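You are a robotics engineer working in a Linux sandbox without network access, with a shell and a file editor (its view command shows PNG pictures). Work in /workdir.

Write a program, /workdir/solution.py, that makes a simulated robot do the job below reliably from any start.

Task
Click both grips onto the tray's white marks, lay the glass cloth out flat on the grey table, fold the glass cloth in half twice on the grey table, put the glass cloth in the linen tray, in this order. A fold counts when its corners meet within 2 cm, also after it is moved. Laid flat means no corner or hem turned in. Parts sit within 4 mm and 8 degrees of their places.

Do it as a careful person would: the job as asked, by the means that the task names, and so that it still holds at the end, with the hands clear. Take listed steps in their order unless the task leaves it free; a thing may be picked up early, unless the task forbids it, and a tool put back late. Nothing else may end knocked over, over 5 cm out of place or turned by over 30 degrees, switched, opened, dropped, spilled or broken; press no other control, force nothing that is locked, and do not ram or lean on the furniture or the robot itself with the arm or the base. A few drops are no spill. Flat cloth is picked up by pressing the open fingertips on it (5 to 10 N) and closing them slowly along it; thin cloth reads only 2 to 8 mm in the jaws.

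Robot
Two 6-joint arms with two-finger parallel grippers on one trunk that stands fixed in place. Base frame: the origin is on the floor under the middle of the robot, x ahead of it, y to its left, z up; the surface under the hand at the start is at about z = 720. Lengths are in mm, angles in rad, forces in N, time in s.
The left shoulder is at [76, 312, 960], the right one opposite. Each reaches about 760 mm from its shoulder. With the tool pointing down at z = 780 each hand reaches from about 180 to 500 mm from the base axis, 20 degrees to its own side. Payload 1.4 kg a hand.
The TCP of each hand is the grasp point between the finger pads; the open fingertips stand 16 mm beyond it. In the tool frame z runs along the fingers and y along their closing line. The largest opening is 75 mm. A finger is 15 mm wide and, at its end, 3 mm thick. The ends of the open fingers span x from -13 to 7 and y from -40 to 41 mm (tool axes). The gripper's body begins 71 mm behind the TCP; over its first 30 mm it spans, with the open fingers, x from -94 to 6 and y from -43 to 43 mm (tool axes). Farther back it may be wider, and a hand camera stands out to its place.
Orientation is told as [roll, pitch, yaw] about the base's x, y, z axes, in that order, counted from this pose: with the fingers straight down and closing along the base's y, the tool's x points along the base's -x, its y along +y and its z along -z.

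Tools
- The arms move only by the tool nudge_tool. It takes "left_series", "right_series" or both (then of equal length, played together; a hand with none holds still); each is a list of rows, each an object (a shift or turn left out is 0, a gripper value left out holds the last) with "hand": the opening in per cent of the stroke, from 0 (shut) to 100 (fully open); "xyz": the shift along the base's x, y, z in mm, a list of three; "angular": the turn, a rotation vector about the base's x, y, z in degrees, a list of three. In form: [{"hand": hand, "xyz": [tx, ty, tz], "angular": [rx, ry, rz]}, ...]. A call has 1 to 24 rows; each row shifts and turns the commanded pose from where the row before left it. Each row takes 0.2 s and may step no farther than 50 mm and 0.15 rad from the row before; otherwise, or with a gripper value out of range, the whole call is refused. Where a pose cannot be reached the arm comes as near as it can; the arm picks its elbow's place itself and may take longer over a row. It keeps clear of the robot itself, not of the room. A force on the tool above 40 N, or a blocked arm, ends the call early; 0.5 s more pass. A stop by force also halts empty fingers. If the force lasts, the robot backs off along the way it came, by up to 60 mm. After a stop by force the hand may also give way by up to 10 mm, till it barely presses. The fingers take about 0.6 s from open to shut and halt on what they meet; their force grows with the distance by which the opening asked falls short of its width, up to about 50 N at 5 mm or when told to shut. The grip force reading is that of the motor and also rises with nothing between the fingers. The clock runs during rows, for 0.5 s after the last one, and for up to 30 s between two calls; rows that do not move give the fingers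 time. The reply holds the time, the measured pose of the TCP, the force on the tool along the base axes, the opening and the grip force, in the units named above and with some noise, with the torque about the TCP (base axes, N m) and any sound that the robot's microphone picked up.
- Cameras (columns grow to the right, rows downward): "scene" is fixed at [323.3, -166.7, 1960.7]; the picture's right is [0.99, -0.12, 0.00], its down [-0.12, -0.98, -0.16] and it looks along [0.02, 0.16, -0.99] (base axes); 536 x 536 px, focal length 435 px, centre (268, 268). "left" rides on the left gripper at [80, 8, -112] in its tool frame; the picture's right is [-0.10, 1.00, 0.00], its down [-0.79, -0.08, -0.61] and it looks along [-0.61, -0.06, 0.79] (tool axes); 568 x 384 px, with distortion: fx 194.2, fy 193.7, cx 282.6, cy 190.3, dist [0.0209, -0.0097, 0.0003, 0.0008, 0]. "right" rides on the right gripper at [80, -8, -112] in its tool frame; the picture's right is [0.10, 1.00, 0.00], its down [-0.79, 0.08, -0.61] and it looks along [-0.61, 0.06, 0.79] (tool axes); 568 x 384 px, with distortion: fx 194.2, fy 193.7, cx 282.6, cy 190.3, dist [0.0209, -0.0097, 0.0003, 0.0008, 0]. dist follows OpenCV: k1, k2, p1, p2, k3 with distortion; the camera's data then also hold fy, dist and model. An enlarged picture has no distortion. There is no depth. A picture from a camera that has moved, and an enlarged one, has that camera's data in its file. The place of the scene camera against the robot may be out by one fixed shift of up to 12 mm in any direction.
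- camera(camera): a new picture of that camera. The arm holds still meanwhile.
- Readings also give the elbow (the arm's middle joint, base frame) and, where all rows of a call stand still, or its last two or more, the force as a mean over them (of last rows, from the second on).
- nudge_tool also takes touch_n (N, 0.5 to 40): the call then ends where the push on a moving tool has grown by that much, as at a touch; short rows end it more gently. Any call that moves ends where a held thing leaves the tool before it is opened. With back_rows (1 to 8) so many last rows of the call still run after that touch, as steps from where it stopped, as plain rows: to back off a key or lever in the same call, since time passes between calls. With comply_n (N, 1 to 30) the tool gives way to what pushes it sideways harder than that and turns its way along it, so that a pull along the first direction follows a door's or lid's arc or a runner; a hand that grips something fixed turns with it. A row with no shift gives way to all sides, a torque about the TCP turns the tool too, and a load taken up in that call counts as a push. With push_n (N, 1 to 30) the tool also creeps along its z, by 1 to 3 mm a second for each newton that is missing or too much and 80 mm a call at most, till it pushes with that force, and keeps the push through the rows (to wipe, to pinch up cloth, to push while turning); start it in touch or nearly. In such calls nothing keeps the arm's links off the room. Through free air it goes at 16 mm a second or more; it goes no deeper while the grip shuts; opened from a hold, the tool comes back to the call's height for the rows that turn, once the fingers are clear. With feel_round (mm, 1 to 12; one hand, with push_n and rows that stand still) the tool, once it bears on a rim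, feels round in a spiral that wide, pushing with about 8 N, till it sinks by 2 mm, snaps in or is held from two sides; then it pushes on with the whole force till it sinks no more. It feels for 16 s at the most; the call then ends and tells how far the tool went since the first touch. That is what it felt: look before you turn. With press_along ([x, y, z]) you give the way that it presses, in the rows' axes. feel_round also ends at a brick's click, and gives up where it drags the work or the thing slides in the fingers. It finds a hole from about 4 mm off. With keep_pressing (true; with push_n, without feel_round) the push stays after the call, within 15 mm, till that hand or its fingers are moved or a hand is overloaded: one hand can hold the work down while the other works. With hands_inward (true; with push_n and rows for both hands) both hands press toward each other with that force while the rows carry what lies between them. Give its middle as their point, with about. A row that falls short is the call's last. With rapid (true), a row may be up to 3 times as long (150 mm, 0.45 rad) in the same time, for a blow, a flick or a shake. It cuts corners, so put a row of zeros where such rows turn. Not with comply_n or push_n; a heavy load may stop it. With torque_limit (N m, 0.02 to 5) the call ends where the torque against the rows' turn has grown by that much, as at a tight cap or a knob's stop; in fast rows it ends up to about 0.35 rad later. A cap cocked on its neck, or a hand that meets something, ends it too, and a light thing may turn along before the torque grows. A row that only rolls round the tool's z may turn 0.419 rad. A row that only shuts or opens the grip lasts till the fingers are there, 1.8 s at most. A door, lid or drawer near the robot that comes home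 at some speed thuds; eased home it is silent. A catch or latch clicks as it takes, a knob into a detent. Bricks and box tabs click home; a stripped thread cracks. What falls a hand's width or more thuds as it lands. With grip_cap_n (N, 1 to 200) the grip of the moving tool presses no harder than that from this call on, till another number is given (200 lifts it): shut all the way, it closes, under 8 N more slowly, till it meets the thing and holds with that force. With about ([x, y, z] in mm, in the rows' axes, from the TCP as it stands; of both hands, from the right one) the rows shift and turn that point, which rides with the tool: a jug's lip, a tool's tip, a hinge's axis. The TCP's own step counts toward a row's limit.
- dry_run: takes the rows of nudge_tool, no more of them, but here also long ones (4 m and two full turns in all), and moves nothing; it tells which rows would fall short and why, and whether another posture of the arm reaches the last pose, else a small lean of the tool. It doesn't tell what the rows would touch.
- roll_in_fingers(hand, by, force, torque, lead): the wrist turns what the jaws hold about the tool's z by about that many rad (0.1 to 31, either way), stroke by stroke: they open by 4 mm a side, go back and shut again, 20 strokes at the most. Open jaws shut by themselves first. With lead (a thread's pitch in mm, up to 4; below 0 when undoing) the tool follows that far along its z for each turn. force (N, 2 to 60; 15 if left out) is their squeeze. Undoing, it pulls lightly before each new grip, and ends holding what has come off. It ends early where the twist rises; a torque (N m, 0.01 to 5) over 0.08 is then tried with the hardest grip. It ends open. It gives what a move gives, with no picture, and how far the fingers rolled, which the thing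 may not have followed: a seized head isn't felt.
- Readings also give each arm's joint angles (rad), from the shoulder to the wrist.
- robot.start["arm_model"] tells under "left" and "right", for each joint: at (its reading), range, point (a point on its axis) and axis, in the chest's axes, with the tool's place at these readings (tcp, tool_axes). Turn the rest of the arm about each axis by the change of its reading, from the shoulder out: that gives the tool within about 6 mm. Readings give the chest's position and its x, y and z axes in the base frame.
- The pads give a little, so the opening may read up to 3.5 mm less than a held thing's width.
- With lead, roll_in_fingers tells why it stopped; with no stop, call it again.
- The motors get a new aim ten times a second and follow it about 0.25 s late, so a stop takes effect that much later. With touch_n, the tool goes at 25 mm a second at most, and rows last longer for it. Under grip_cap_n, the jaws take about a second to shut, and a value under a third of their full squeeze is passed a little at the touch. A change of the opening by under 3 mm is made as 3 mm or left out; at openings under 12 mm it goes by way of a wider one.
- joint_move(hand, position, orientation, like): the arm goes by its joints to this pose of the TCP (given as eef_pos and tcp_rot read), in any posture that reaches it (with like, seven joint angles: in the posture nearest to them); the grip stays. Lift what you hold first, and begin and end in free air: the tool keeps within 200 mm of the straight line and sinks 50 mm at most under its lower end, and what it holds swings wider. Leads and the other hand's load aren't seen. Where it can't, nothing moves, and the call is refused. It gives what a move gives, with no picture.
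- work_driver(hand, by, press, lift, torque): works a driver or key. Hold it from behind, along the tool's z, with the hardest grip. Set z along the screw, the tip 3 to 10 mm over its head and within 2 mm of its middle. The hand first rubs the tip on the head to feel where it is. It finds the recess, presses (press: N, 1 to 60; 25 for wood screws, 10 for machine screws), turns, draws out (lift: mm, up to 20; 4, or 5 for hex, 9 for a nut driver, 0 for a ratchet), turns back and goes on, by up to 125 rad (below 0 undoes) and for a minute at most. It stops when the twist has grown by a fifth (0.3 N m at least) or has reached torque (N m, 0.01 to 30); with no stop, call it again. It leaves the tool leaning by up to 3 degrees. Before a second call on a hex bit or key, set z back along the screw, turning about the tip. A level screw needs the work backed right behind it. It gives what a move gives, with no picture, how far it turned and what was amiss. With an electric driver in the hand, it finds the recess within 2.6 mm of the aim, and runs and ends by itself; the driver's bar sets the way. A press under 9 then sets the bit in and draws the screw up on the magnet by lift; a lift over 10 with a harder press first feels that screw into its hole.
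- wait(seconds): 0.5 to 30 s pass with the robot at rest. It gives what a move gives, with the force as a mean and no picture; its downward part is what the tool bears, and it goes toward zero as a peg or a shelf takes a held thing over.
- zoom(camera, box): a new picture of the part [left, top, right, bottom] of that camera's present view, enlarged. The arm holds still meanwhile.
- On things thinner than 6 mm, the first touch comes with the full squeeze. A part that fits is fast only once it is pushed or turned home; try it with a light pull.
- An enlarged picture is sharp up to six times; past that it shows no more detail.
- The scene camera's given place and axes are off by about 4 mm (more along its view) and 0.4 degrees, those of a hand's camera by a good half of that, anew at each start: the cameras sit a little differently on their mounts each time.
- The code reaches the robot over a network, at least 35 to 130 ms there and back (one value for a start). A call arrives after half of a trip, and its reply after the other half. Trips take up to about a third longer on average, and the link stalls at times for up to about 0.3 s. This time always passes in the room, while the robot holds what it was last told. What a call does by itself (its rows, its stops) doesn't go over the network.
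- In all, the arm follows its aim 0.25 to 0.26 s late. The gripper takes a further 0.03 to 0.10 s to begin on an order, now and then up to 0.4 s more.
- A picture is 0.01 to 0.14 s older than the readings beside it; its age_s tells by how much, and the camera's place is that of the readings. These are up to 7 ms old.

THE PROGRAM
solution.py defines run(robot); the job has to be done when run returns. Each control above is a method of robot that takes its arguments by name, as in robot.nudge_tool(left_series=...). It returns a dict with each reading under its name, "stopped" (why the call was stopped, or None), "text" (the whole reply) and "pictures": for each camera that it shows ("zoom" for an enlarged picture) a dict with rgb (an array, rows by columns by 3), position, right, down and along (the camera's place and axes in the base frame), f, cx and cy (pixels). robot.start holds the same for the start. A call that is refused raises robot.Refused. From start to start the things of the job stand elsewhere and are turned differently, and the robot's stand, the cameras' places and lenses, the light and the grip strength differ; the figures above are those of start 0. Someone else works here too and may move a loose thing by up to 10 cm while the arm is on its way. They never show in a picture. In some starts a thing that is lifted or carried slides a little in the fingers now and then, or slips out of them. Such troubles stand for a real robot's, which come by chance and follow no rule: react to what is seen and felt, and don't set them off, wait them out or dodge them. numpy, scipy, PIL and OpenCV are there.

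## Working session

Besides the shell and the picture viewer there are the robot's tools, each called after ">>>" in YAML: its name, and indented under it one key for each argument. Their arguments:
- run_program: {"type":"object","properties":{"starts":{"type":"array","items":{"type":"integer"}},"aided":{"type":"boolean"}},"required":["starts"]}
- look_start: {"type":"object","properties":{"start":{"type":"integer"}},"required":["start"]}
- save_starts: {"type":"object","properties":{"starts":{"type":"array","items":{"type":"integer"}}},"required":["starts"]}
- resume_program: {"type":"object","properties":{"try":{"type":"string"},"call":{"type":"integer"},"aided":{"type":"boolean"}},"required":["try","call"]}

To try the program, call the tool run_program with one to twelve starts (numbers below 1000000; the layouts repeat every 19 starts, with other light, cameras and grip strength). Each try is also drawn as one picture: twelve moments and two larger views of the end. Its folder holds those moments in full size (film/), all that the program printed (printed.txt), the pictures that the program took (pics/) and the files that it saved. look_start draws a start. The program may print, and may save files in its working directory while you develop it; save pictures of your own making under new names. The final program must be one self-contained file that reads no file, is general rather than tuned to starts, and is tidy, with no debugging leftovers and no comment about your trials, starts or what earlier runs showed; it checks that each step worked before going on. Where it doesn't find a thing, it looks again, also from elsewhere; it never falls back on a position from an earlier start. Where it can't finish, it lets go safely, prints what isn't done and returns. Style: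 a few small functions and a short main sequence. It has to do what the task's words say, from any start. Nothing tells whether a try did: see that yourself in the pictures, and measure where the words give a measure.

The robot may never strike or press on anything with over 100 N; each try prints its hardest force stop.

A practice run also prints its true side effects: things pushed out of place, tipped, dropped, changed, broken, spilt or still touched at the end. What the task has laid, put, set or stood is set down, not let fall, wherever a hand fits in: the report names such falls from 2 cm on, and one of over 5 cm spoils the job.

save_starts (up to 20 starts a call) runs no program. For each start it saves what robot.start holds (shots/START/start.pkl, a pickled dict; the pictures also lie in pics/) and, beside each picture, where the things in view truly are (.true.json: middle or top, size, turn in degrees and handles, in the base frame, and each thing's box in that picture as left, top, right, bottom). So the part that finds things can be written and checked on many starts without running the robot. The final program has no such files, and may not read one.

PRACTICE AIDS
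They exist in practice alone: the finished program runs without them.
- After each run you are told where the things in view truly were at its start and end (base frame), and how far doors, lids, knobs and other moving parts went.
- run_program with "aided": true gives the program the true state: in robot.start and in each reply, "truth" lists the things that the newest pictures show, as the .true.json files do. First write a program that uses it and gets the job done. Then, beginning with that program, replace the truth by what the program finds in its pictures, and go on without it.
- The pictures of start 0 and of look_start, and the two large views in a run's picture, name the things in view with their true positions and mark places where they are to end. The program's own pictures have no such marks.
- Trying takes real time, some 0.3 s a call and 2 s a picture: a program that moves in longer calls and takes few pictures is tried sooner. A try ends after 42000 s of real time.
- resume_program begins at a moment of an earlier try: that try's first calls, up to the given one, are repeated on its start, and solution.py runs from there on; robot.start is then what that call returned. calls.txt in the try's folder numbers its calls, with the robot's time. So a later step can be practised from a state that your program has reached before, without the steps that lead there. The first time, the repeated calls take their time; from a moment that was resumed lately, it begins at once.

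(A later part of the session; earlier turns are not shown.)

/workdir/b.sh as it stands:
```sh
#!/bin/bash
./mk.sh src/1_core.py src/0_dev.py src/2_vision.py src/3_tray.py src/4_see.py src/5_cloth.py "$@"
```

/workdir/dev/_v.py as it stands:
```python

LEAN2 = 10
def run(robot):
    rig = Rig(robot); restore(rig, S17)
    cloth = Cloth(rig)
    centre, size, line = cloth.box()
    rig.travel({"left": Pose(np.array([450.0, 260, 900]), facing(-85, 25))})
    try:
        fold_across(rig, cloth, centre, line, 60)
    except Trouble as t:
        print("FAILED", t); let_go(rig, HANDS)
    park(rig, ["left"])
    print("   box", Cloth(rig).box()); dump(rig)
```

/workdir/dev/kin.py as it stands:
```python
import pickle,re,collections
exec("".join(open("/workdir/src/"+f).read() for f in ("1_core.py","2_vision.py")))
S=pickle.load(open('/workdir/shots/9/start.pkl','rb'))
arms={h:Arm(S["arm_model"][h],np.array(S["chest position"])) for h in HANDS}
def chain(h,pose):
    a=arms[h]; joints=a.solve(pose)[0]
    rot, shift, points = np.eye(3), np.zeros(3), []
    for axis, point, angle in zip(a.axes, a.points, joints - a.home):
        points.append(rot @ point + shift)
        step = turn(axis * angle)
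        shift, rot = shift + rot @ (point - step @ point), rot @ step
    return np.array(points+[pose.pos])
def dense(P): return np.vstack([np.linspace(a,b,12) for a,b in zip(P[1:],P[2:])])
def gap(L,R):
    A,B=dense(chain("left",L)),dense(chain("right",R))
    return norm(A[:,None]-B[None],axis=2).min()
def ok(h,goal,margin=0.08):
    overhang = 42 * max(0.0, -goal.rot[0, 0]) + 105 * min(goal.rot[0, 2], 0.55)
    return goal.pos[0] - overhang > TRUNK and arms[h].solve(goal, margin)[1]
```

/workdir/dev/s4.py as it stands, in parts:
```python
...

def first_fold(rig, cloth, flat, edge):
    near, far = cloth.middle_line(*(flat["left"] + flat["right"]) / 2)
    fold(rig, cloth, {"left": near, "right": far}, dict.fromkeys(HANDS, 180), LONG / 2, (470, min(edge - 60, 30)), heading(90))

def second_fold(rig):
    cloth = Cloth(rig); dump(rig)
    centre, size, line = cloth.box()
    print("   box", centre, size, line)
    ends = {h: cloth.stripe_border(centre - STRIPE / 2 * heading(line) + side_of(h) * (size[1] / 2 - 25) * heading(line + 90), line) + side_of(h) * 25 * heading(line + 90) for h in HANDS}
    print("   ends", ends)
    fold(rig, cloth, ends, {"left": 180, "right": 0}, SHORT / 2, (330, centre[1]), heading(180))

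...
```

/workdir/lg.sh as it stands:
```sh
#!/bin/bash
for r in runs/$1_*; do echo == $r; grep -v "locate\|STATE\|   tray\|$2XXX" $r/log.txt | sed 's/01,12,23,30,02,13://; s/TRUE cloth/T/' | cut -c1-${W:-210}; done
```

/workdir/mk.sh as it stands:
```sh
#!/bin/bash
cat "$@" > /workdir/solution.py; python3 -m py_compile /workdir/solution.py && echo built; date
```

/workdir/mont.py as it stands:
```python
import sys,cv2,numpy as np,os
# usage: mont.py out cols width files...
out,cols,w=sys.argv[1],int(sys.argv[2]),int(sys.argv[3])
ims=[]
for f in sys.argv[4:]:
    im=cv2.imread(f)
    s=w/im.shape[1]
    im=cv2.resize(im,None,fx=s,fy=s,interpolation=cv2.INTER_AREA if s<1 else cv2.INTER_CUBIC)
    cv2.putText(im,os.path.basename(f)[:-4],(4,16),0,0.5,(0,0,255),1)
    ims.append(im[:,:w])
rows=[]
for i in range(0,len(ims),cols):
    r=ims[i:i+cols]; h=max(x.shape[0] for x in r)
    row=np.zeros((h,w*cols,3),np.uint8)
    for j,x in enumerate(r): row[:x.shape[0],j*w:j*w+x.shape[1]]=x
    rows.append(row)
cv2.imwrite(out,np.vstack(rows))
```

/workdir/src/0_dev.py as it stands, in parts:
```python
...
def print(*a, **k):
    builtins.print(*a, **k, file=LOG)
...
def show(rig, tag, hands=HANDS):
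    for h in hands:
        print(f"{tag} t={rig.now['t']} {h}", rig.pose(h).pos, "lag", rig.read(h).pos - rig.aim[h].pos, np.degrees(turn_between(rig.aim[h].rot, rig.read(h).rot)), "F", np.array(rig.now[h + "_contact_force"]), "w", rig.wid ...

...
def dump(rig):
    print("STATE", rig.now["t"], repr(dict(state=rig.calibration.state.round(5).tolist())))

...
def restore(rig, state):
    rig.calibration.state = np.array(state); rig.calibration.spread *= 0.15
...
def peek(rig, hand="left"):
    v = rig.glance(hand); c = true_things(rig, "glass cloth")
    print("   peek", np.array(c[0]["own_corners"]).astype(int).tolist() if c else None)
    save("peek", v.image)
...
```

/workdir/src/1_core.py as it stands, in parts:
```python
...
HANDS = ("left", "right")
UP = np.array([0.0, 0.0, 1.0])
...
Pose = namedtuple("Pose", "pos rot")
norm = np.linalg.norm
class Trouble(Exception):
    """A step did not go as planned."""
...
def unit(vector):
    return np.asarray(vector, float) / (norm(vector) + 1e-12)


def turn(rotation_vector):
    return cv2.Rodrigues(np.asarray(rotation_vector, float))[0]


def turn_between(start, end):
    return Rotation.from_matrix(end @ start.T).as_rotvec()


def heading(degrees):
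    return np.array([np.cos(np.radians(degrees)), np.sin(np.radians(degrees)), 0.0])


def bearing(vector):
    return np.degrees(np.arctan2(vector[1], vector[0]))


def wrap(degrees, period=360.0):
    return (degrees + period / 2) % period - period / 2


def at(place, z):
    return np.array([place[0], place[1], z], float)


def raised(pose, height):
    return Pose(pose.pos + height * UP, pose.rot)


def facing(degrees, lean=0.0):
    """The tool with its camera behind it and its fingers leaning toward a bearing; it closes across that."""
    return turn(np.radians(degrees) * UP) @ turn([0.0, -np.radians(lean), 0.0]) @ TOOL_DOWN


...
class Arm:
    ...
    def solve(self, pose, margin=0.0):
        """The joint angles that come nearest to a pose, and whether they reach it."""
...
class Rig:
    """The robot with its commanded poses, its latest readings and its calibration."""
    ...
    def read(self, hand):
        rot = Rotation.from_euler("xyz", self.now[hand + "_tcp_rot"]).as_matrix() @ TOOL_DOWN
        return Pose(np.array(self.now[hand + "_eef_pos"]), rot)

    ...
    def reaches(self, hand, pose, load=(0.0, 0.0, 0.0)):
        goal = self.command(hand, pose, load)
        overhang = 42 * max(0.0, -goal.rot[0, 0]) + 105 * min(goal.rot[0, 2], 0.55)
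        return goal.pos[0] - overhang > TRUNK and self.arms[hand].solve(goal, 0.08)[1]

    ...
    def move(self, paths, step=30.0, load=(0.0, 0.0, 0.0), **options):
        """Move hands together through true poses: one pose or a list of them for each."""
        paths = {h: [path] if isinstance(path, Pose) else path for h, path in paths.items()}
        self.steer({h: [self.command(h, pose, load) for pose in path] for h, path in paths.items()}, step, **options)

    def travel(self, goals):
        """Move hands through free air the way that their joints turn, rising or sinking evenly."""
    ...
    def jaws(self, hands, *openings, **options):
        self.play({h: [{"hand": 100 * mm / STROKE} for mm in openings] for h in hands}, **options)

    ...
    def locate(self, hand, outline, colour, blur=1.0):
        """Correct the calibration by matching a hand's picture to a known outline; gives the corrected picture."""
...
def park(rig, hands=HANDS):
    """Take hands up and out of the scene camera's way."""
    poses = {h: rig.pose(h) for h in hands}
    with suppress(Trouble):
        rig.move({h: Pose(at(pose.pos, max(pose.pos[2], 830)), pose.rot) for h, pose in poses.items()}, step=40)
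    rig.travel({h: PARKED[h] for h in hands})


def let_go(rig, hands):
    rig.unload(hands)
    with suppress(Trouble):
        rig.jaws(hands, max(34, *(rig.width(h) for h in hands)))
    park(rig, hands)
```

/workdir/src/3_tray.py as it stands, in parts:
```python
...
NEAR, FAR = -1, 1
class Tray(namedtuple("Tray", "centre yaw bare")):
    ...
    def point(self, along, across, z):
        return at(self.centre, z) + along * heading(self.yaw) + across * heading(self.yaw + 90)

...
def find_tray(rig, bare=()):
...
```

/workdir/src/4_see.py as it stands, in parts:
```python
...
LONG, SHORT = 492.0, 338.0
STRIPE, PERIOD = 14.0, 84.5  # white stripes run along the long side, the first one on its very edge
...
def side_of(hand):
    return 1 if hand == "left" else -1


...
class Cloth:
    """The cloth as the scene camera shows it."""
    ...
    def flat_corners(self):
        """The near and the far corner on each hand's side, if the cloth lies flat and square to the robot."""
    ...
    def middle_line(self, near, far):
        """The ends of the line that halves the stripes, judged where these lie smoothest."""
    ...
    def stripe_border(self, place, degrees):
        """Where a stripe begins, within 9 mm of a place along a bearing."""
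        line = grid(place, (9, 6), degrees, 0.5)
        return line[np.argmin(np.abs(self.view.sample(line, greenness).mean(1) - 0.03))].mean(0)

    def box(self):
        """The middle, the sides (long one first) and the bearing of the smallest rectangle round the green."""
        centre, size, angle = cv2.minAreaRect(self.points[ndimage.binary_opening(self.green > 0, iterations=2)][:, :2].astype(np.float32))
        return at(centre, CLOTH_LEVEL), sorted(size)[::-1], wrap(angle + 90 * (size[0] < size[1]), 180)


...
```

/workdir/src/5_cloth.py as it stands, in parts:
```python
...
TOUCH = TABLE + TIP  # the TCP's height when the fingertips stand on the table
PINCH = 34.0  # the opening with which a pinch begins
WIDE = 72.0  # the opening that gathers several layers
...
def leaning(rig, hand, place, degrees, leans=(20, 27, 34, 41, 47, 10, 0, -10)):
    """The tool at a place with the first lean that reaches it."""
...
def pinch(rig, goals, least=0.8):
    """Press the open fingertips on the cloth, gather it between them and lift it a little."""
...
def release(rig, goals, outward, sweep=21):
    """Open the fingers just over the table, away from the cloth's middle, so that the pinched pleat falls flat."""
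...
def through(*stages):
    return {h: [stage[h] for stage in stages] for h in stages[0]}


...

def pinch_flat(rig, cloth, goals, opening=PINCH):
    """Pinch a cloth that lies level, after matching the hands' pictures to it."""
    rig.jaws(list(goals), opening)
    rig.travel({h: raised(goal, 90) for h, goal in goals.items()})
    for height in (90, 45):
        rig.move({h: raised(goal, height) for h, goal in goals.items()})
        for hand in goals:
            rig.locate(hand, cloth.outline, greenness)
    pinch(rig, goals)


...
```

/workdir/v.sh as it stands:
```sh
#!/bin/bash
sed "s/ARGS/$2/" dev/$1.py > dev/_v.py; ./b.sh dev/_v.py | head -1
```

```bash
cd /workdir
cat > dev/k6.py <<'EOF'
exec(open("/workdir/dev/kin.py").read())
def P(h,p,tilt,leans):
    for l in leans:
        q=Pose(np.array(p,float),turn([-np.radians(tilt),0,0])@facing(0,l))
        if ok(h,q): return q,l
    return None,None
for name,y,z in (("pinch",-195,745),("pinch",-100,745),("mid",-195,860),("hang+",-255,983),("hang+",-215,983),("end+",10,742),("end+",45,742),("hang-",60,983),("end-",-205,742)):
  for x in (305,335):
    out=[]
    for tl,tr in ((0,0),(20,0),(35,0),(45,0),(35,-15),(35,15)):
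        L,a=P("left",(x,y,z),tl,(20,12,27,0,34,41,48,55,62)); R,b=P("right",(x+310,y,z),tr,range(20,80,7))
        out.append(f"{tl}/{tr}: {a},{b} "+(f"{gap(L,R):.0f}" if L and R else "-"))
    print(name,y,x," | ".join(out))
print(P("left",(335,0,745),30,(20,))[0].rot[:,2])
EOF
python3 dev/k6.py
```

```text
pinch -195 305 0/0: None,20 - | 20/0: 12,20 127 | 35/0: 12,20 165 | 45/0: 12,20 194 | 35/-15: 12,20 191 | 35/15: 12,27 155
pinch -195 335 0/0: 34,27 81 | 20/0: 20,27 122 | 35/0: 20,27 161 | 45/0: 20,27 191 | 35/-15: 20,27 187 | 35/15: 20,34 149
pinch -100 305 0/0: 12,27 101 | 20/0: 12,27 147 | 35/0: 12,27 186 | 45/0: 12,27 215 | 35/-15: 12,20 206 | 35/15: 12,34 158
pinch -100 335 0/0: 20,34 98 | 20/0: 20,34 141 | 35/0: 20,34 182 | 45/0: 20,34 211 | 35/-15: 20,27 203 | 35/15: 20,41 154
mid -195 305 0/0: None,27 - | 20/0: 12,27 98 | 35/0: 12,27 141 | 45/0: 12,27 171 | 35/-15: 12,20 150 | 35/15: 12,27 109
mid -195 335 0/0: 41,34 53 | 20/0: 20,34 95 | 35/0: 20,34 138 | 45/0: 20,34 169 | 35/-15: 20,27 150 | 35/15: 20,34 109
hang+ -255 305 0/0: None,34 - | 20/0: None,34 - | 35/0: 12,34 92 | 45/0: 12,34 120 | 35/-15: 12,34 115 | 35/15: 12,34 68
hang+ -255 335 0/0: None,41 - | 20/0: 55,41 52 | 35/0: 20,41 92 | 45/0: 20,41 120 | 35/-15: 20,41 114 | 35/15: 20,41 70
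hang+ -215 305 0/0: None,34 - | 20/0: None,34 - | 35/0: 12,34 109 | 45/0: 12,34 132 | 35/-15: 12,34 133 | 35/15: 12,41 86
hang+ -215 335 0/0: None,41 - | 20/0: 34,41 75 | 35/0: 20,41 110 | 45/0: 20,41 137 | 35/-15: 20,41 133 | 35/15: 20,41 89
end+ 10 305 0/0: 12,41 106 | 20/0: 12,41 148 | 35/0: 12,41 187 | 45/0: 12,41 212 | 35/-15: 12,34 223 | 35/15: 12,48 149
end+ 10 335 0/0: 20,48 96 | 20/0: 20,48 145 | 35/0: 20,48 184 | 45/0: 20,48 210 | 35/-15: 20,41 219 | 35/15: 20,62 144
end+ 45 305 0/0: 12,48 98 | 20/0: 12,48 142 | 35/0: 12,48 178 | 45/0: 12,48 202 | 35/-15: 12,41 215 | 35/15: 12,62 135
end+ 45 335 0/0: 20,55 91 | 20/0: 20,55 141 | 35/0: 20,55 178 | 45/0: 20,55 202 | 35/-15: 20,48 213 | 35/15: 20,69 147
hang- 60 305 0/0: 12,62 82 | 20/0: 12,62 124 | 35/0: 12,62 156 | 45/0: 12,62 177 | 35/-15: 12,55 189 | 35/15: 12,69 134
hang- 60 335 0/0: 20,69 99 | 20/0: 20,69 139 | 35/0: 20,69 155 | 45/0: 20,69 160 | 35/-15: 20,62 183 | 35/15: 20,76 127
end- -205 305 0/0: None,20 - | 20/0: 12,20 129 | 35/0: 12,20 166 | 45/0: 12,20 194 | 35/-15: 12,20 190 | 35/15: 12,27 156
end- -205 335 0/0: 34,27 80 | 20/0: 20,27 123 | 35/0: 20,27 161 | 45/0: 20,27 191 | 35/-15: 20,27 185 | 35/15: 20,34 150
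[ 0.3 -0.5 -0.8]
```

```bash
cd /workdir && python3 - <<'EOF'
s=open('src/5_cloth.py').read()
i=s.index("def pinch_flat")
s=s[:i]+'''def line_pose(rig, hand, end, inward, degrees):
    """The pinch at one end of a line, as near to that end as the arm gets."""
    for inset in (14, 22, 30, 38):
        with suppress(Trouble):
            return leaning(rig, hand, at(end + inset * inward, TOUCH), degrees)
    raise Trouble("the cloth's middle is out of reach")


def pinch_flat(rig, cloth, goals, opening):
    """Pinch a cloth that lies level, after matching the hands' pictures to it."""
    rig.jaws(list(goals), opening)
    rig.travel({h: holding(rig, h, goal.pos + 120 * UP, goal.rot) for h, goal in goals.items()})
    for hand in goals:
        rig.locate(hand, cloth.outline, greenness)
    rig.move({h: raised(goal, 50) for h, goal in goals.items()})
    for hand in goals:
        rig.locate(hand, cloth.outline, greenness)
    pinch(rig, goals)


def holding(rig, hand, place, rot, way=heading(180), tilt=0):
    """A pose like a given one with the wrist tilted along a way, and tilted or leant more as the reach needs."""
    for more, lean in sorted(product(range(0, 46, 7), range(-24, 46, 5)), key=lambda change: 2 * change[0] ** 2 + change[1] ** 2):
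        pose = Pose(place, turn(np.radians(tilt + more) * np.cross(UP, way)) @ rot @ turn([0.0, -np.radians(lean), 0.0]))
        if rig.reaches(hand, pose):
            print("      holding", hand, place, tilt + more, lean)  # DEV
            return pose
    raise Trouble("a place for the cloth is out of reach")


def double_over(rig, goals, opening, half, target, way, tilts):
    """Lift the pinched middle line till both halves hang together, and draw them down along a way, up to a target."""
    line = goals["left"].pos - goals["right"].pos
    square = np.cross(UP, way) * np.sign(np.cross(UP, way) @ line)
    spin = turn(np.radians(wrap(bearing(square) - bearing(line))) * UP)
    depth = half - opening / 2

    def both(centre, height, stage):
        places = {h: at(centre + side_of(h) * (norm(line) + 4) / 2 * square, TOUCH + height) for h in HANDS}
        return {h: holding(rig, h, places[h], spin @ goals[h].rot, way, tilts[h][stage]) for h in HANDS}

    end = at(target, 0) - opening / 2 * way
    start = end - (depth + 30) * way
    rig.move(through(both(goals["right"].pos + line / 2, 0.6 * depth, 0), both(start + 15 * way, depth + 12, 0), both(start, depth + 12, 0)), step=20)
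    show(rig, "hung"); peek(rig)  # DEV
    rig.move(through(both(end - 22 * way, 22, 1), both(end, 9, 1)), step=15)
    peek(rig)  # DEV
    release(rig, both(end, 3, 1), dict.fromkeys(HANDS, way), 21 + (opening - PINCH) * 0.6)


def first_fold(rig, cloth, flat, tray_edge):
    """Fold across the stripes. The hands stand one behind the other, so the near one pinches first and leans aside."""
    near, far = cloth.middle_line(*(flat["left"] + flat["right"]) / 2)
    line, way = unit(far - near), heading(90)
    left, right = line_pose(rig, "left", near, line, bearing(line)), line_pose(rig, "right", far, -line, bearing(line))
    rig.travel({"right": holding(rig, "right", right.pos + 130 * (UP - way), right.rot)})
    pinch_flat(rig, cloth, {"left": left}, PINCH)
    rig.move({"left": holding(rig, "left", left.pos + 12 * UP, left.rot, way, 42)}, step=15)
    pinch_flat(rig, cloth, {"right": right}, PINCH)
    double_over(rig, {"left": left, "right": right}, PINCH, LONG / 2, (470, min(tray_edge - 55, 60)), way, {"left": (45, 22), "right": (-14, 0)})


def second_fold(rig, cloth):
    """Fold along the stripes, at the near border of the third one."""
    centre, size, line = cloth.box()
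    print("   box", centre, size, line)  # DEV
    goals = {}
    for hand in HANDS:
        outward = side_of(hand) * heading(line + 90)
        end = cloth.stripe_border(centre - STRIPE / 2 * heading(line) + (size[1] / 2 - 25) * outward, line) + 25 * outward
        goals[hand] = line_pose(rig, hand, end, -outward, bearing(-outward))
    pinch_flat(rig, cloth, goals, WIDE)
    double_over(rig, goals, WIDE, SHORT / 2, (330, centre[1]), heading(180), dict.fromkeys(HANDS, (15, 5)))
'''
open('src/5_cloth.py','w').write(s)
s=open('dev/s4.py').read()
s=s[:s.index("def first_fold")]+s[s.index("def run"):]
s=s.replace("        second_fold(rig)","        cloth = Cloth(rig); dump(rig)\n        second_fold(rig, cloth)")
open('dev/s4.py','w').write(s)
EOF
cat > dev/f1.py <<'EOF'

STATES = {
 0: [0.00689, -0.00404, -0.00713, 0.03469, -0.01203, -0.05227, -0.00091, 0.00323, 0.00249, 0.02232, 0.03771, -0.03328, 2.75096, -3.23293, 0.3904],
 9: [0.01133, -0.00254, 0.00293, 0.01339, -0.02272, 0.02784, -0.00551, 0.00347, -0.00515, 0.04974, 0.01699, -0.02762, -1.61899, 5.63935, 0.21074],
 17: [0.00038, -0.00282, -0.00323, -0.06381, -0.01329, 0.07439, -0.00961, -0.00132, -0.00182, -0.00823, 0.01173, 0.00875, 0.0765, -8.49927, -0.13416]}
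def run(robot):
    rig = Rig(robot)
    restore(rig, STATES[ARGS])
    rig.aim = {h: Pose(rig.read(h).pos, rig.read(h).rot) for h in HANDS}
    tray = find_tray(rig, (NEAR, FAR))
    edge = min(tray.point(a, -125, 0)[1] for a in (-150, 150))
    try:
        cloth = Cloth(rig)
        first_fold(rig, cloth, cloth.flat_corners(), edge)
        cloth = Cloth(rig); dump(rig)
        second_fold(rig, cloth)
    except (Trouble, IndexError, TypeError) as t:
        builtins.print("FAILED", repr(t))
        let_go(rig, HANDS)
    print("   box", Cloth(rig).box())
    dump(rig)
EOF
./v.sh f1 9; grep -n zoom runs/031_start9/calls.txt | tail -5;  grep -n zoom runs/031_start17/calls.txt | tail -4
```

```text
built
36:36 49.5 s zoom
64:64 100.8 s zoom
65:65 100.9 s zoom
70:70 107.4 s zoom
71:71 107.5 s zoom
66:66 104.0 s zoom
67:67 104.1 s zoom
74:74 116.4 s zoom
75:75 116.5 s zoom
```

>>> resume_program:
  try: "031_start9"
  call: 65
  aided: true

```text
start 9: the program ran to its end; ended at 122 s after 14 calls; force stops 0; side effects: none; picture: runs/033_start9/film.png
truly, at the start (base frame, mm): linen tray middle [505.0, 218.0, 740.0], turned -92.0 degrees; tray grip middle [456.0, 240.0, 736.0], turned -92.0 degrees; tray grip middle [555.0, 196.0, 736.0], turned -92.0 degrees; glass cloth middle [539.0, -318.0, 738.0], its own corners [[484.0, -204.0, 721.0], [626.0, -228.0, 721.0], [532.0, -350.0, 743.0], [375.0, -410.0, 722.0]], 30% lying open; grey table top [647.0, -111.0, 720.0], turned -90.0 degrees; linen tray top [505.0, 218.0, 725.0], turned -2.0 degrees
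truly, at the end (base frame, mm): linen tray middle [505.0, 218.0, 740.0], turned -92.0 degrees; tray grip middle [456.0, 240.0, 736.0], turned -92.0 degrees; tray grip middle [555.0, 196.0, 736.0], turned -92.0 degrees; glass cloth middle [474.0, -186.0, 721.0], its own corners [[322.0, 72.0, 721.0], [651.0, 39.0, 721.0], [623.0, -443.0, 721.0], [298.0, -417.0, 723.0]], 98% lying open; grey table top [647.0, -111.0, 720.0], turned -90.0 degrees; linen tray top [505.0, 218.0, 725.0], turned -2.0 degrees
FAILED Trouble('a place is out of reach')
```

```bash
cd /workdir && W=260 ./lg.sh 033 'corners\|close'
```

```text
== runs/033_start9
   T [[322, 72, 721], [651, 39, 721], [623, -443, 721], [298, -417, 723]] 0.98 728.0  [330.7 482.8 326.  489.6 596.5 576.7] {}
   flat? [490.6 329.5 485.1 331.1] [601.4 576.7] 0.983
   lengths [487 491 494 494 487 488 487 484 484] middles [ 3.   0.9 -0.6 -0.6  0.8  1.3  0.8  1.2  0.2] [-1.5 -1.2]
      holding right [ 612.  -331.6  866.5] 0 1
      holding left [ 319.2 -171.9  856.5] 0 6
   note: 113.7 ['left hand out of reach, approached as far as the arm can: row 21 (row 21: the arm would meet the other arm; short by 9.0 mm and 0.0 rad)']
   T [[322, 72, 721], [651, 39, 721], [623, -443, 721], [298, -417, 723]] 0.98 728.0  [330.7 482.8 326.  489.6 596.5 576.7] {}
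   box (array([ 470.6, -184.8,  722. ]), [502.3494567871094, 322.7500915527344], 86.83421325683594)
```

```bash
cd /workdir && cat > dev/k6.py <<'EOF'
exec(open("/workdir/dev/kin.py").read())
L=Pose(np.array([319.2,-171.9,856.5]),facing(-3,26)); R=Pose(np.array([612.,-331.6,866.5]),facing(-3,28))
print(chain("left",L)); print(chain("right",R)); print(gap(L,R), np.degrees(arms["left"].solve(L)[0]))
EOF
python3 dev/k6.py; tail -14 runs/033_start9/calls.txt; ls runs/033_start9/film
```

```text
[[  59.9  300.   918.9]
 [  68.5  282.   959.8]
 [ 169.3   72.2 1084.5]
 [ 278.4 -154.8 1097.3]
 [ 302.4 -204.6 1034.3]
 [ 301.3 -170.8  993.5]
 [ 319.2 -171.9  856.5]]
[[  59.9 -300.   918.9]
 [  79.9 -301.2  959.8]
 [ 287.4 -313.1 1122.5]
 [ 538.2 -327.6 1099.3]
 [ 607.7 -331.6 1052.6]
 [ 589.4 -330.5 1002.8]
 [ 612.  -331.6  866.5]]
132.31114289727674 [ 64.3  61.8  39.   66.  112.6  58.7]
66 101.0 s camera
67 101.2 s zoom
68 101.3 s zoom
69 101.9 s zoom
70 102.0 s zoom
71 108.1 s nudge_tool
72 108.9 s nudge_tool
73 113.7 s nudge_tool
74 114.5 s nudge_tool
75 116.0 s nudge_tool
76 116.8 s nudge_tool
77 121.7 s nudge_tool
78 121.8 s zoom
79 121.9 s zoom
00_0s.png
01_14s.png
02_21s.png
03_35s.png
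04_49s.png
05_58s.png
06_75s.png
07_82s.png
08_97s.png
09_108s.png
10_115s.png
11_122s.png
```

```bash
cd /workdir && cat > dev/k4.py <<'EOF'

def run(robot):
    import re
    rig = Rig(robot)
    park(rig)
    rig.travel({"left": Pose(np.array([350.0, 200, 900]), facing(-10, 20)), "right": Pose(np.array([450.0, -300, 900]), facing(0, 20))})
    def rows(hand, *poses):
        poses = (rig.aim[hand],) + poses
        return [{"xyz": (b.pos - a.pos).tolist(), "angular": np.degrees(turn_between(a.rot, b.rot)).tolist()} for a, b in zip(poses, poses[1:])]
    def margin(tag, l, ll, lt, r, rl, rt):
        way = heading(90)
        try:
            L = holding(rig, "left", np.array(l, float), facing(0, ll), way, lt); R = holding(rig, "right", np.array(r, float), facing(0, rl), way, rt)
        except Trouble: return print("M", tag, "unreachable")
        out = []
        for d in (np.array([0, -60, 0]), np.array([0, 0, 60])):
            text = robot.dry_run(left_series=rows("left", Pose(L.pos + [20, 170, 0], L.rot), L, Pose(L.pos + d, L.rot)), right_series=rows("right", R, R, R))["text"]
            m = re.search(r"row (\d): (.*?); short by ([\d.]+)", text)
            out.append("60+" if not m else f"{(60 if m[1] == '3' else 0) - float(m[3]):.0f}{'' if 'other arm' in m[2] else '(reach)'}")
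        print("M", tag, l, ll, lt, r, rl, rt, "->", out)
    for w in ((500, -430, 900), (450, -450, 950), (560, -400, 870)):
        margin("look", (330, -135, 857), 27, 0, w, 20, 0)
        margin("look", (330, -195, 857), 34, 0, w, 20, 0)
        margin("low", (330, -195, 787), 34, 0, w, 20, 0)
    for z in (857, 787, 737):
        for t in (30, 42):
            margin("rpinch", (330, -195, 749), 27, t, (630, -195, z), 34, 0)
    for z in (874, 977):
        for ly, ry in ((-195, -195), (-195, -255), (-225, -285), (-240, -240), (-200, -300)):
            for ll, lt, rt in ((27, 45, -14), (10, 45, -14), (27, 58, -14), (27, 45, -30)):
                margin("hang", (320, ly, z), ll, lt, (625, ry, z), 34, rt)
    for lt in (10, 22):
        margin("end", (315, 20, 742), 20, lt, (625, 20, 742), 34, 0)
        margin("end", (315, -100, 860), 20, 22 + lt / 2, (625, -130, 860), 34, -7)
EOF
./b.sh dev/k4.py
```

```text
built
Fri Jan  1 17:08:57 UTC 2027
```

>>> run_program:
  starts: [9]
  aided: true

```text
start 9: the program ran to its end; ended at 18 s after 121 calls; force stops 0; side effects: none; picture: runs/034_start9/film.png
truly, at the start (base frame, mm): linen tray middle [505.0, 218.0, 740.0], turned -92.0 degrees; tray grip middle [456.0, 240.0, 736.0], turned -92.0 degrees; tray grip middle [555.0, 196.0, 736.0], turned -92.0 degrees; glass cloth middle [539.0, -318.0, 738.0], its own corners [[484.0, -204.0, 721.0], [626.0, -228.0, 721.0], [532.0, -350.0, 743.0], [375.0, -410.0, 722.0]], 30% lying open; grey table top [647.0, -111.0, 720.0], turned -90.0 degrees; linen tray top [505.0, 218.0, 725.0], turned -2.0 degrees
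truly, at the end (base frame, mm): linen tray middle [505.0, 218.0, 740.0], turned -92.0 degrees; tray grip middle [456.0, 240.0, 736.0], turned -92.0 degrees; tray grip middle [555.0, 196.0, 736.0], turned -92.0 degrees; glass cloth middle [539.0, -318.0, 738.0], its own corners [[484.0, -204.0, 721.0], [626.0, -228.0, 721.0], [532.0, -350.0, 743.0], [375.0, -410.0, 722.0]], 30% lying open; grey table top [647.0, -111.0, 720.0], turned -90.0 degrees; linen tray top [505.0, 218.0, 725.0], turned -2.0 degrees
```

```bash
cd /workdir && grep '^M' runs/034_start9/log.txt | tr -d "'(),"
```

```text
M look 330 -135 857 27 0 500 -430 900 20 0 -> [47reach 60+]
M look 330 -195 857 34 0 500 -430 900 20 0 -> [11reach 39reach]
M low 330 -195 787 34 0 500 -430 900 20 0 -> [6reach 41reach]
M look 330 -135 857 27 0 450 -450 950 20 0 -> [47reach 60+]
M look 330 -195 857 34 0 450 -450 950 20 0 -> [11reach 39reach]
M low 330 -195 787 34 0 450 -450 950 20 0 -> [6reach 41reach]
M look 330 -135 857 27 0 560 -400 870 20 0 -> [47reach 60+]
M look 330 -195 857 34 0 560 -400 870 20 0 -> [11reach 39reach]
M low 330 -195 787 34 0 560 -400 870 20 0 -> [6reach 41reach]
M rpinch 330 -195 749 27 30 630 -195 857 34 0 -> [60+ 60+]
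M rpinch 330 -195 749 27 42 630 -195 857 34 0 -> [60+ 60+]
M rpinch 330 -195 749 27 30 630 -195 787 34 0 -> [60+ 60+]
M rpinch 330 -195 749 27 42 630 -195 787 34 0 -> [60+ 60+]
M rpinch 330 -195 749 27 30 630 -195 737 34 0 -> [60+ 60+]
M rpinch 330 -195 749 27 42 630 -195 737 34 0 -> [60+ 60+]
M hang 320 -195 874 27 45 625 -195 874 34 -14 -> [60+ 60+]
M hang 320 -195 874 10 45 625 -195 874 34 -14 -> [60+ 60+]
M hang 320 -195 874 27 58 625 -195 874 34 -14 -> [60+ 60+]
M hang 320 -195 874 27 45 625 -195 874 34 -30 -> [60+ 60+]
M hang 320 -195 874 27 45 625 -255 874 34 -14 -> [60+ 60+]
M hang 320 -195 874 10 45 625 -255 874 34 -14 -> [60+ 60+]
M hang 320 -195 874 27 58 625 -255 874 34 -14 -> [60+ 60+]
M hang 320 -195 874 27 45 625 -255 874 34 -30 -> [60+ 60+]
M hang 320 -225 874 27 45 625 -285 874 34 -14 -> [60+ 60+]
M hang 320 -225 874 10 45 625 -285 874 34 -14 -> [60+ 60+]
M hang 320 -225 874 27 58 625 -285 874 34 -14 -> [60+ 60+]
M hang 320 -225 874 27 45 625 -285 874 34 -30 -> [60+ 60+]
M hang 320 -240 874 27 45 625 -240 874 34 -14 -> [60+ 60+]
M hang 320 -240 874 10 45 625 -240 874 34 -14 -> [60+ 60+]
M hang 320 -240 874 27 58 625 -240 874 34 -14 -> [60+ 60+]
M hang 320 -240 874 27 45 625 -240 874 34 -30 -> [60+ 60+]
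M hang 320 -200 874 27 45 625 -300 874 34 -14 -> [60+ 60+]
M hang 320 -200 874 10 45 625 -300 874 34 -14 -> [60+ 60+]
M hang 320 -200 874 27 58 625 -300 874 34 -14 -> [60+ 60+]
M hang 320 -200 874 27 45 625 -300 874 34 -30 -> [60+ 60+]
M hang 320 -195 977 27 45 625 -195 977 34 -14 -> [41 60+]
M hang 320 -195 977 10 45 625 -195 977 34 -14 -> [60+ 60+]
M hang 320 -195 977 27 58 625 -195 977 34 -14 -> [60+ 60+]
M hang 320 -195 977 27 45 625 -195 977 34 -30 -> [60+ 60+]
M hang 320 -195 977 27 45 625 -255 977 34 -14 -> [60+ 60+]
M hang 320 -195 977 10 45 625 -255 977 34 -14 -> [60+ 60+]
M hang 320 -195 977 27 58 625 -255 977 34 -14 -> [60+ 60+]
M hang 320 -195 977 27 45 625 -255 977 34 -30 -> [60+ 60+]
M hang 320 -225 977 27 45 625 -285 977 34 -14 -> [55 60+]
M hang 320 -225 977 10 45 625 -285 977 34 -14 -> [60+ 60+]
M hang 320 -225 977 27 58 625 -285 977 34 -14 -> [60+ 60+]
M hang 320 -225 977 27 45 625 -285 977 34 -30 -> [60+ 60+]
M hang 320 -240 977 27 45 625 -240 977 34 -14 -> [20 50]
M hang 320 -240 977 10 45 625 -240 977 34 -14 -> [44 60+]
M hang 320 -240 977 27 58 625 -240 977 34 -14 -> [60+ 60+]
M hang 320 -240 977 27 45 625 -240 977 34 -30 -> [43 60+]
M hang 320 -200 977 27 45 625 -300 977 34 -14 -> [60+ 60+]
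M hang 320 -200 977 10 45 625 -300 977 34 -14 -> [60+ 60+]
M hang 320 -200 977 27 58 625 -300 977 34 -14 -> [60+ 60+]
M hang 320 -200 977 27 45 625 -300 977 34 -30 -> [60+ 60+]
M end 315 20 742 20 10 625 20 742 34 0 -> [60+ 60+]
M end 315 -100 860 20 27.0 625 -130 860 34 -7 -> [60+ 60+]
M end 315 20 742 20 22 625 20 742 34 0 -> [60+ 60+]
M end 315 -100 860 20 33.0 625 -130 860 34 -7 -> [60+ 60+]
```

```bash
cd /workdir && python3 - <<'EOF'
s=open('src/5_cloth.py').read()
s=s.replace('''    rig.travel({"right": holding(rig, "right", right.pos + 130 * (UP - way), right.rot)})
    pinch_flat(rig, cloth, {"left": left}, PINCH)
''','''    rig.travel({"right": Pose(np.array([540.0, -410.0, 870.0]), facing(0, 25))})
    pinch_flat(rig, cloth, {"left": left}, PINCH)
    left = Pose(left.pos, facing(bearing(line), 14))
''').replace('way, 42)}, step=15)','way, 35)}, step=15)').replace('{"left": (45, 22), "right": (-14, 0)}','{"left": (48, 18), "right": (-20, 0)}')
open('src/5_cloth.py','w').write(s)
EOF
./v.sh f1 9
```

```text
built
```

>>> resume_program:
  try: "031_start9"
  call: 65
  aided: true

```text
start 9: the program ran to its end; ended at 212 s after 73 calls; force stops 0; side effects: none; picture: runs/035_start9/film.png
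truly, at the start (base frame, mm): linen tray middle [505.0, 218.0, 740.0], turned -92.0 degrees; tray grip middle [456.0, 240.0, 736.0], turned -92.0 degrees; tray grip middle [555.0, 196.0, 736.0], turned -92.0 degrees; glass cloth middle [539.0, -318.0, 738.0], its own corners [[484.0, -204.0, 721.0], [626.0, -228.0, 721.0], [532.0, -350.0, 743.0], [375.0, -410.0, 722.0]], 30% lying open; grey table top [647.0, -111.0, 720.0], turned -90.0 degrees; linen tray top [505.0, 218.0, 725.0], turned -2.0 degrees
truly, at the end (base frame, mm): linen tray middle [505.0, 218.0, 740.0], turned -92.0 degrees; tray grip middle [456.0, 240.0, 736.0], turned -92.0 degrees; tray grip middle [555.0, 196.0, 736.0], turned -92.0 degrees; glass cloth middle [427.0, -63.0, 729.0], its own corners [[354.0, -117.0, 721.0], [526.0, -75.0, 721.0], [525.0, -180.0, 721.0], [461.0, -231.0, 722.0]], 32% lying open; grey table top [647.0, -111.0, 720.0], turned -90.0 degrees; linen tray top [505.0, 218.0, 725.0], turned -2.0 degrees
```

```bash
cd /workdir && cut -c1-230 runs/035_start9/log.txt | grep -v 'corners \[\|STATE'
```

```text
   tray [498.  220.6] -1.99 [([505.0, 218.0, 740.0], -2.0)]
   TRUE cloth [[322, 72, 721], [651, 39, 721], [623, -443, 721], [298, -417, 723]] 0.98 728.0 01,12,23,30,02,13: [330.7 482.8 326.  489.6 596.5 576.7] {}
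   flat? [490.6 329.5 485.1 331.1] [601.4 576.7] 0.984
   lengths [485 491 493 494 489 489 488 484 485] middles [ 4.2  1.2  0.1 -0.5 -1.   0.9  1.4  1.3  0.7] [-1.8 -1.2]
      holding left [ 319.2 -172.2  856.5] 0 6
   locate#2 left chg [ 0.4  0.8 -4.3] [ 0.7 -0.4 -0.1] err [-12.1   2.8  -0.5] [-0.6  1.6  0.4] sd [0.3 1.3 0.4] [0.1 0.1 0.1] fit 2228 / 2342 chi 2.9
   locate#3 left chg [-0.2  0.2 -0.6] [ 0.1 -0.1  0. ] err [-12.1   3.9  -4.5] [0.2 1.2 0.4] sd [0.3 1.2 0.5] [0.1 0.2 0.1] fit 1668 / 1913 chi 0.4
   pinch left off [ 0.1 -2.5  6.1] [ 0.2 -2.1  1.7] tilt [-0.3  0.2] F 11.4 w 2.6
   widths [2.4]
      holding left [ 319.2 -172.2  748.5] 35 1
      holding right [ 612.  -201.7  856.5] 0 6
   locate#4 right chg [4.3 4.6 3.5] [ 0.9 -1.   0.3] err [-11.8  -3.8  -4. ] [-2.1  2.6  0.6] sd [0.9 1.9 0.5] [0.3 0.3 0.2] fit 204 / 557 chi 2.2
   locate#5 right chg [-1.9 -0.1 -1.2] [-0.4  0.4  0.3] err [-7.8  0.8  0.3] [-1.1  1.5  1. ] sd [0.4 1.9 0.6] [0.2 0.3 0.1] fit 389 / 1643 chi 1.4
   pinch right off [-0.1  0.4  5.7] [-0.7 -1.6  2.1] tilt [ 0.  -0.1] F 12.2 w 2.6
   widths [2.4]
      holding left [ 316.5 -186.9  873.9] 48 1
      holding right [ 614.8 -186.9  873.9] -20 1
      holding left [ 320.8 -225.5  977.5] 48 1
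      holding right [ 619.2 -225.5  977.5] -20 11
      holding left [ 320.8 -240.5  977.5] 48 1
      holding right [ 619.2 -240.5  977.5] -20 11
hung t=159.6 left [ 323.1 -239.9  977.1] lag [4.  1.  0.2] [ 0.2 -0.3  0.9] F [-3.   6.3 -1.8] w 2.4
hung t=159.6 right [ 614.4 -239.8  972. ] lag [-5.3 -0.4 -3.7] [-0.1  1.3 -0. ] F [-5.3  0.8 -2.1] w 2.4
   peek [[290, -219, 749], [619, -222, 721], [642, -265, 726], [313, -274, 735]]
      holding left [320.8  -3.5 758.5] 18 1
      holding right [619.2  -3.5 758.5] 0 21
      holding left [320.8  18.5 745.5] 18 1
      holding right [619.2  18.5 745.5] 0 26
   peek [[293, -185, 721], [600, -170, 721], [659, -212, 721], [327, -221, 724]]
      holding left [320.8  18.5 739.5] 18 1
      holding right [619.2  18.5 739.5] 0 26
   TRUE cloth [[293, -185, 721], [600, -170, 721], [659, -212, 721], [328, -220, 724]] 0.52 739.0 01,12,23,30,02,13: [307.4  72.4 331.1  49.6 367.  276.6] {}
   box [475.9 -96.8 722. ] [354.0371398925781, 257.39508056640625] -2.078369140625
      holding left [480.6  17.8 856.5] 0 1
      holding right [ 455.8 -210.8  856.5] 0 1
   locate#9 left chg [2.3 5.8 3.8] [ 0.2 -0.5  0.2] err [-11.4   0.8  -4.7] [0.1 1.8 0.4] sd [0.5 0.7 0.7] [0.3 0.2 0.2] fit 840 / 1124 chi 6.8
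   locate#10 right chg [-4.3 -1.   0.4] [ 0.   0.9 -0.6] err [-7.7  3.3  0.1] [-0.9  1.1  1.4] sd [0.6 0.7 0.6] [0.4 0.2 0.1] fit 990 / 1175 chi 2.4
   locate#11 left chg [-0.1  2.3 -0.4] [0.2 0.  0.1] err [-9.4  6.8 -0.9] [0.3 1.2 0.6] sd [0.4 0.5 0.5] [0.4 0.2 0.2] fit 463 / 906 chi 1.3
   locate#12 right chg [-0.2 -0.7  0.1] [-0.  -0.  -0.2] err [-11.8   2.3   0.3] [-0.9  2.   0.8] sd [0.4 0.4 0.5] [0.4 0.1 0.1] fit 691 / 963 chi 0.5
   pinch left off [1.  0.5 6.8] [-0.2  0.2  1. ] tilt [ 0.  -0.4] F 12.0 w 8.6
   pinch right off [1.4 1.6 4.4] [1.7 1.7 1.9] tilt [-0. -0.] F 12.1 w 8.4
   widths [7.2, 7.9]
      holding left [468.2  20.5 816.3] 15 1
      holding right [ 468.2 -213.5  816.3] 15 1
      holding left [514.   20.2 881.5] 15 1
      holding right [ 514.  -213.8  881.5] 15 1
      holding left [529.   20.2 881.5] 15 1
      holding right [ 529.  -213.8  881.5] 15 1
hung t=199.6 left [527.   22.3 883.2] lag [ 0.3 -1.6  3. ] [-0.2  0.7  0. ] F [-11.6   6.5  -1.8] w 7.0
hung t=199.6 right [ 528.1 -212.   880.3] lag [-2.2 -2.7  2.8] [0.1 0.2 0.4] F [-4.8  0.3 -0.4] w 7.9
   peek [[394, -105, 721], [544, -100, 721], [594, -180, 721], [523, -232, 760]]
      holding left [388.   20.2 758.5] 5 1
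      holding right [ 388.  -213.8  758.5] 5 1
      holding left [366.   20.2 745.5] 5 1
      holding right [ 366.  -213.8  745.5] 5 1
   peek [[369, -117, 721], [536, -90, 721], [547, -184, 721], [480, -233, 722]]
      holding left [366.   20.2 739.5] 5 1
      holding right [ 366.  -213.8  739.5] 5 1
   TRUE cloth [[354, -117, 721], [526, -75, 721], [525, -180, 721], [461, -231, 722]] 0.32 749.0 01,12,23,30,02,13: [177.1 105.   81.8 156.4 182.2 169. ] {}
   box (array([435.3, -70.6, 722. ]), [316.855712890625, 221.48997497558594], -89.65484890341759)
```

```bash
cd /workdir && ls runs/035_start9/ && python3 mont.py /tmp/m.png 3 520 runs/035_start9/d00[678]*.png runs/035_start9/d01[345]*.png
```

```text
calls.txt
d001_cloth.png
d002_loc_left.png
d003_loc_left.png
d004_loc_right.png
d005_loc_right.png
d006_peek.png
d007_peek.png
d008_cloth.png
d009_loc_left.png
d010_loc_right.png
d011_loc_left.png
d012_loc_right.png
d013_peek.png
d014_peek.png
d015_cloth.png
film
film.png
log.txt
pics
printed.txt
solution.py
```

View /tmp/m.png

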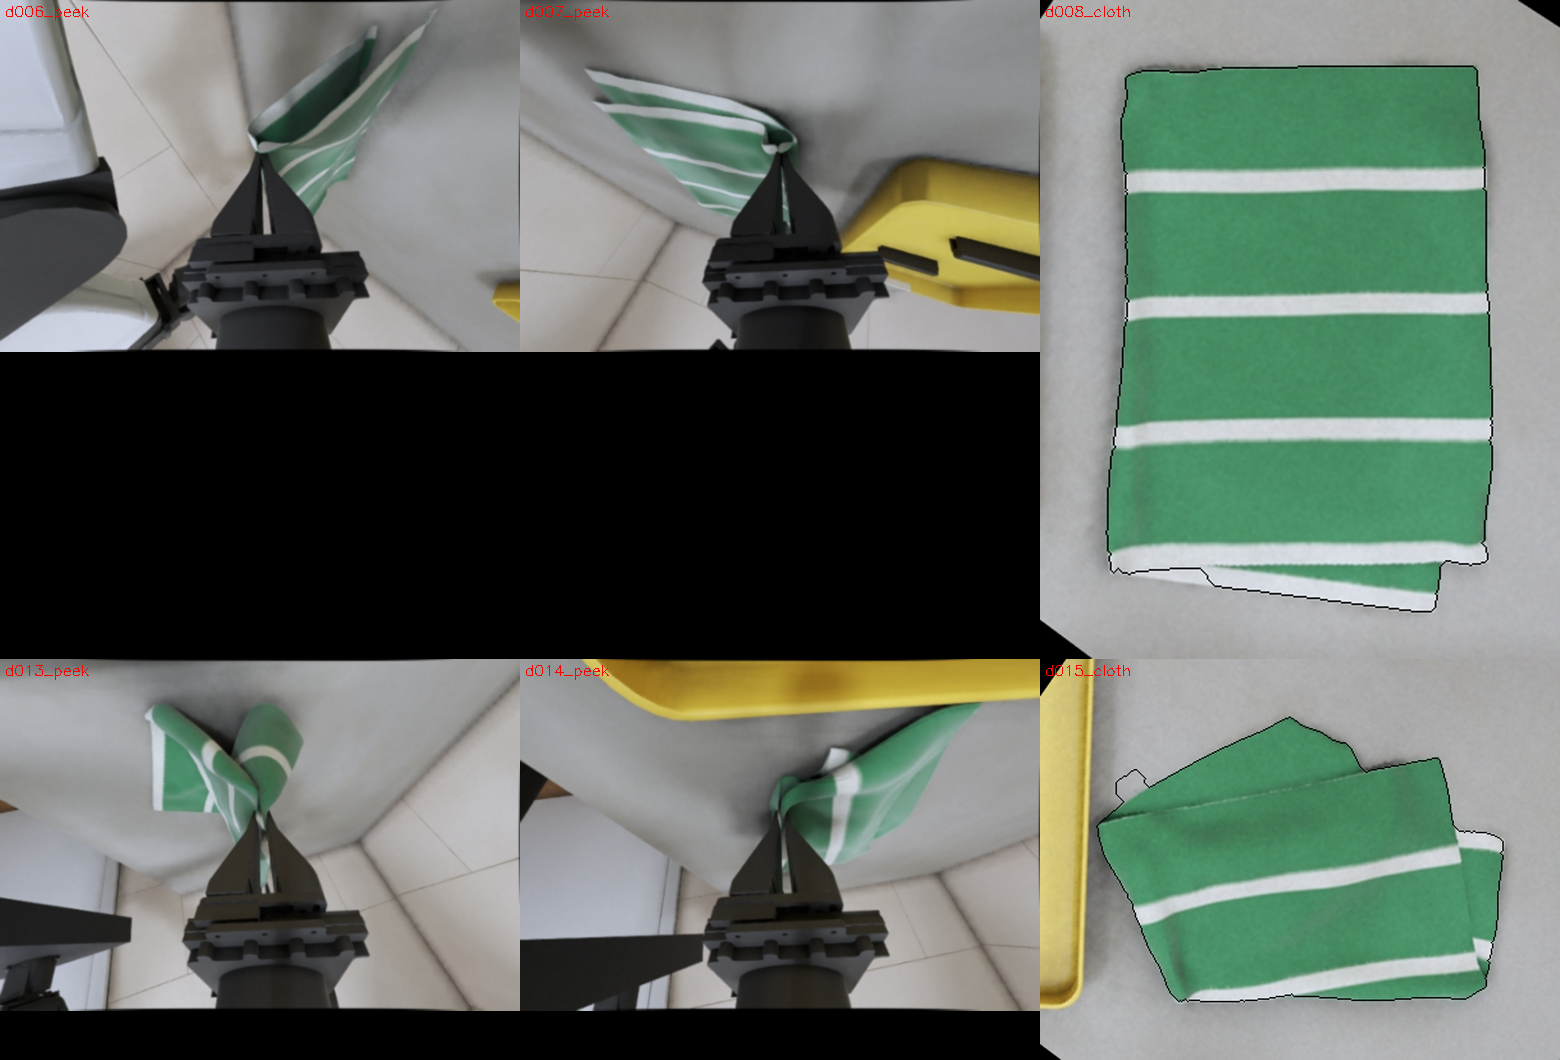

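```bash
cd /workdir
for r in runs/024_* runs/030_* runs/029_* runs/028_*; do echo $r; grep -h "TRUE cloth\|peek" $r/log.txt | cut -c1-150 | tail -4; done
```

```text
runs/024_start0
   TRUE cloth [[434, -154, 721], [576, -178, 721], [482, -300, 743], [325, -360, 722]] 0.3 784.0 01,12,23,30,02,13: [144.  155.6 169.4 233.1 155.3 310
   TRUE cloth [[389, 7, 721], [573, -129, 721], [486, -295, 732], [323, -364, 722]] 0.45 768.0 01,12,23,30,02,13: [228.8 187.7 177.3 376.8 317.4 343.1
   TRUE cloth [[311, 107, 721], [637, 95, 722], [634, -392, 721], [311, -371, 722]] 0.98 735.0 01,12,23,30,02,13: [326.2 487.  323.7 478.  594.4 568.7
   TRUE cloth [[310, 107, 721], [637, 95, 722], [634, -391, 721], [305, -378, 723]] 0.98 728.0 01,12,23,30,02,13: [327.2 486.  329.3 485.  594.1 577.9
runs/024_start17
   TRUE cloth [[339, 106, 721], [531, -31, 721], [437, -194, 732], [273, -265, 722]] 0.45 770.0 01,12,23,30,02,13: [235.9 188.5 179.  376.8 315.8 348.
   TRUE cloth [[290, 204, 721], [620, 223, 722], [642, -271, 721], [312, -274, 721]] 0.97 731.0 01,12,23,30,02,13: [330.5 494.5 330.  478.5 591.2 584.
   TRUE cloth [[472, 211, 723], [473, 212, 725], [477, -282, 721], [457, -281, 721]] 0.49 736.0 01,12,23,30,02,13: [  2.4 494.   20.  492.2 493.  493.
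   TRUE cloth [[349, -89, 721], [444, -143, 722], [522, -37, 721], [290, -231, 728]] 0.34 761.0 01,12,23,30,02,13: [109.3 131.6 302.5 153.9 180.6 177.
runs/024_start9
   TRUE cloth [[484, -204, 721], [626, -228, 721], [532, -350, 743], [375, -410, 722]] 0.3 784.0 01,12,23,30,02,13: [144.  155.6 169.4 233.1 155.3 310
   TRUE cloth [[437, -56, 721], [634, -195, 721], [536, -346, 733], [373, -416, 722]] 0.44 772.0 01,12,23,30,02,13: [241.1 180.4 177.7 365.6 306.7 342
   TRUE cloth [[717, 59, 721], [746, -3, 721], [776, -403, 721], [709, -397, 741]] 0.32 759.0 01,12,23,30,02,13: [ 68.4 401.1  70.2 456.5 465.8 396.2]
runs/030_start17
   peek [[509, -251, 749], [522, -231, 752], [498, -282, 751], [489, -255, 739]]
   peek [[528, -140, 723], [531, -132, 721], [522, -189, 721], [501, -193, 721]]
   peek [[515, -104, 729], [520, -106, 721], [496, -139, 721], [476, -143, 721]]
   TRUE cloth [[514, -90, 728], [519, -93, 721], [494, -124, 721], [475, -128, 721]] 0.27 748.0 01,12,23,30,02,13: [ 9.1 39.8 19.4 54.9 40.1 56.2] {}
runs/029_start17
   TRUE cloth [[472, 211, 723], [473, 212, 725], [477, -282, 721], [457, -281, 721]] 0.49 736.0 01,12,23,30,02,13: [  2.4 494.   20.  492.2 493.  493.
runs/028_start17
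   TRUE cloth [[472, 211, 723], [473, 212, 725], [477, -282, 721], [457, -281, 721]] 0.49 736.0 01,12,23,30,02,13: [  2.4 494.   20.  492.2 493.  493.
```

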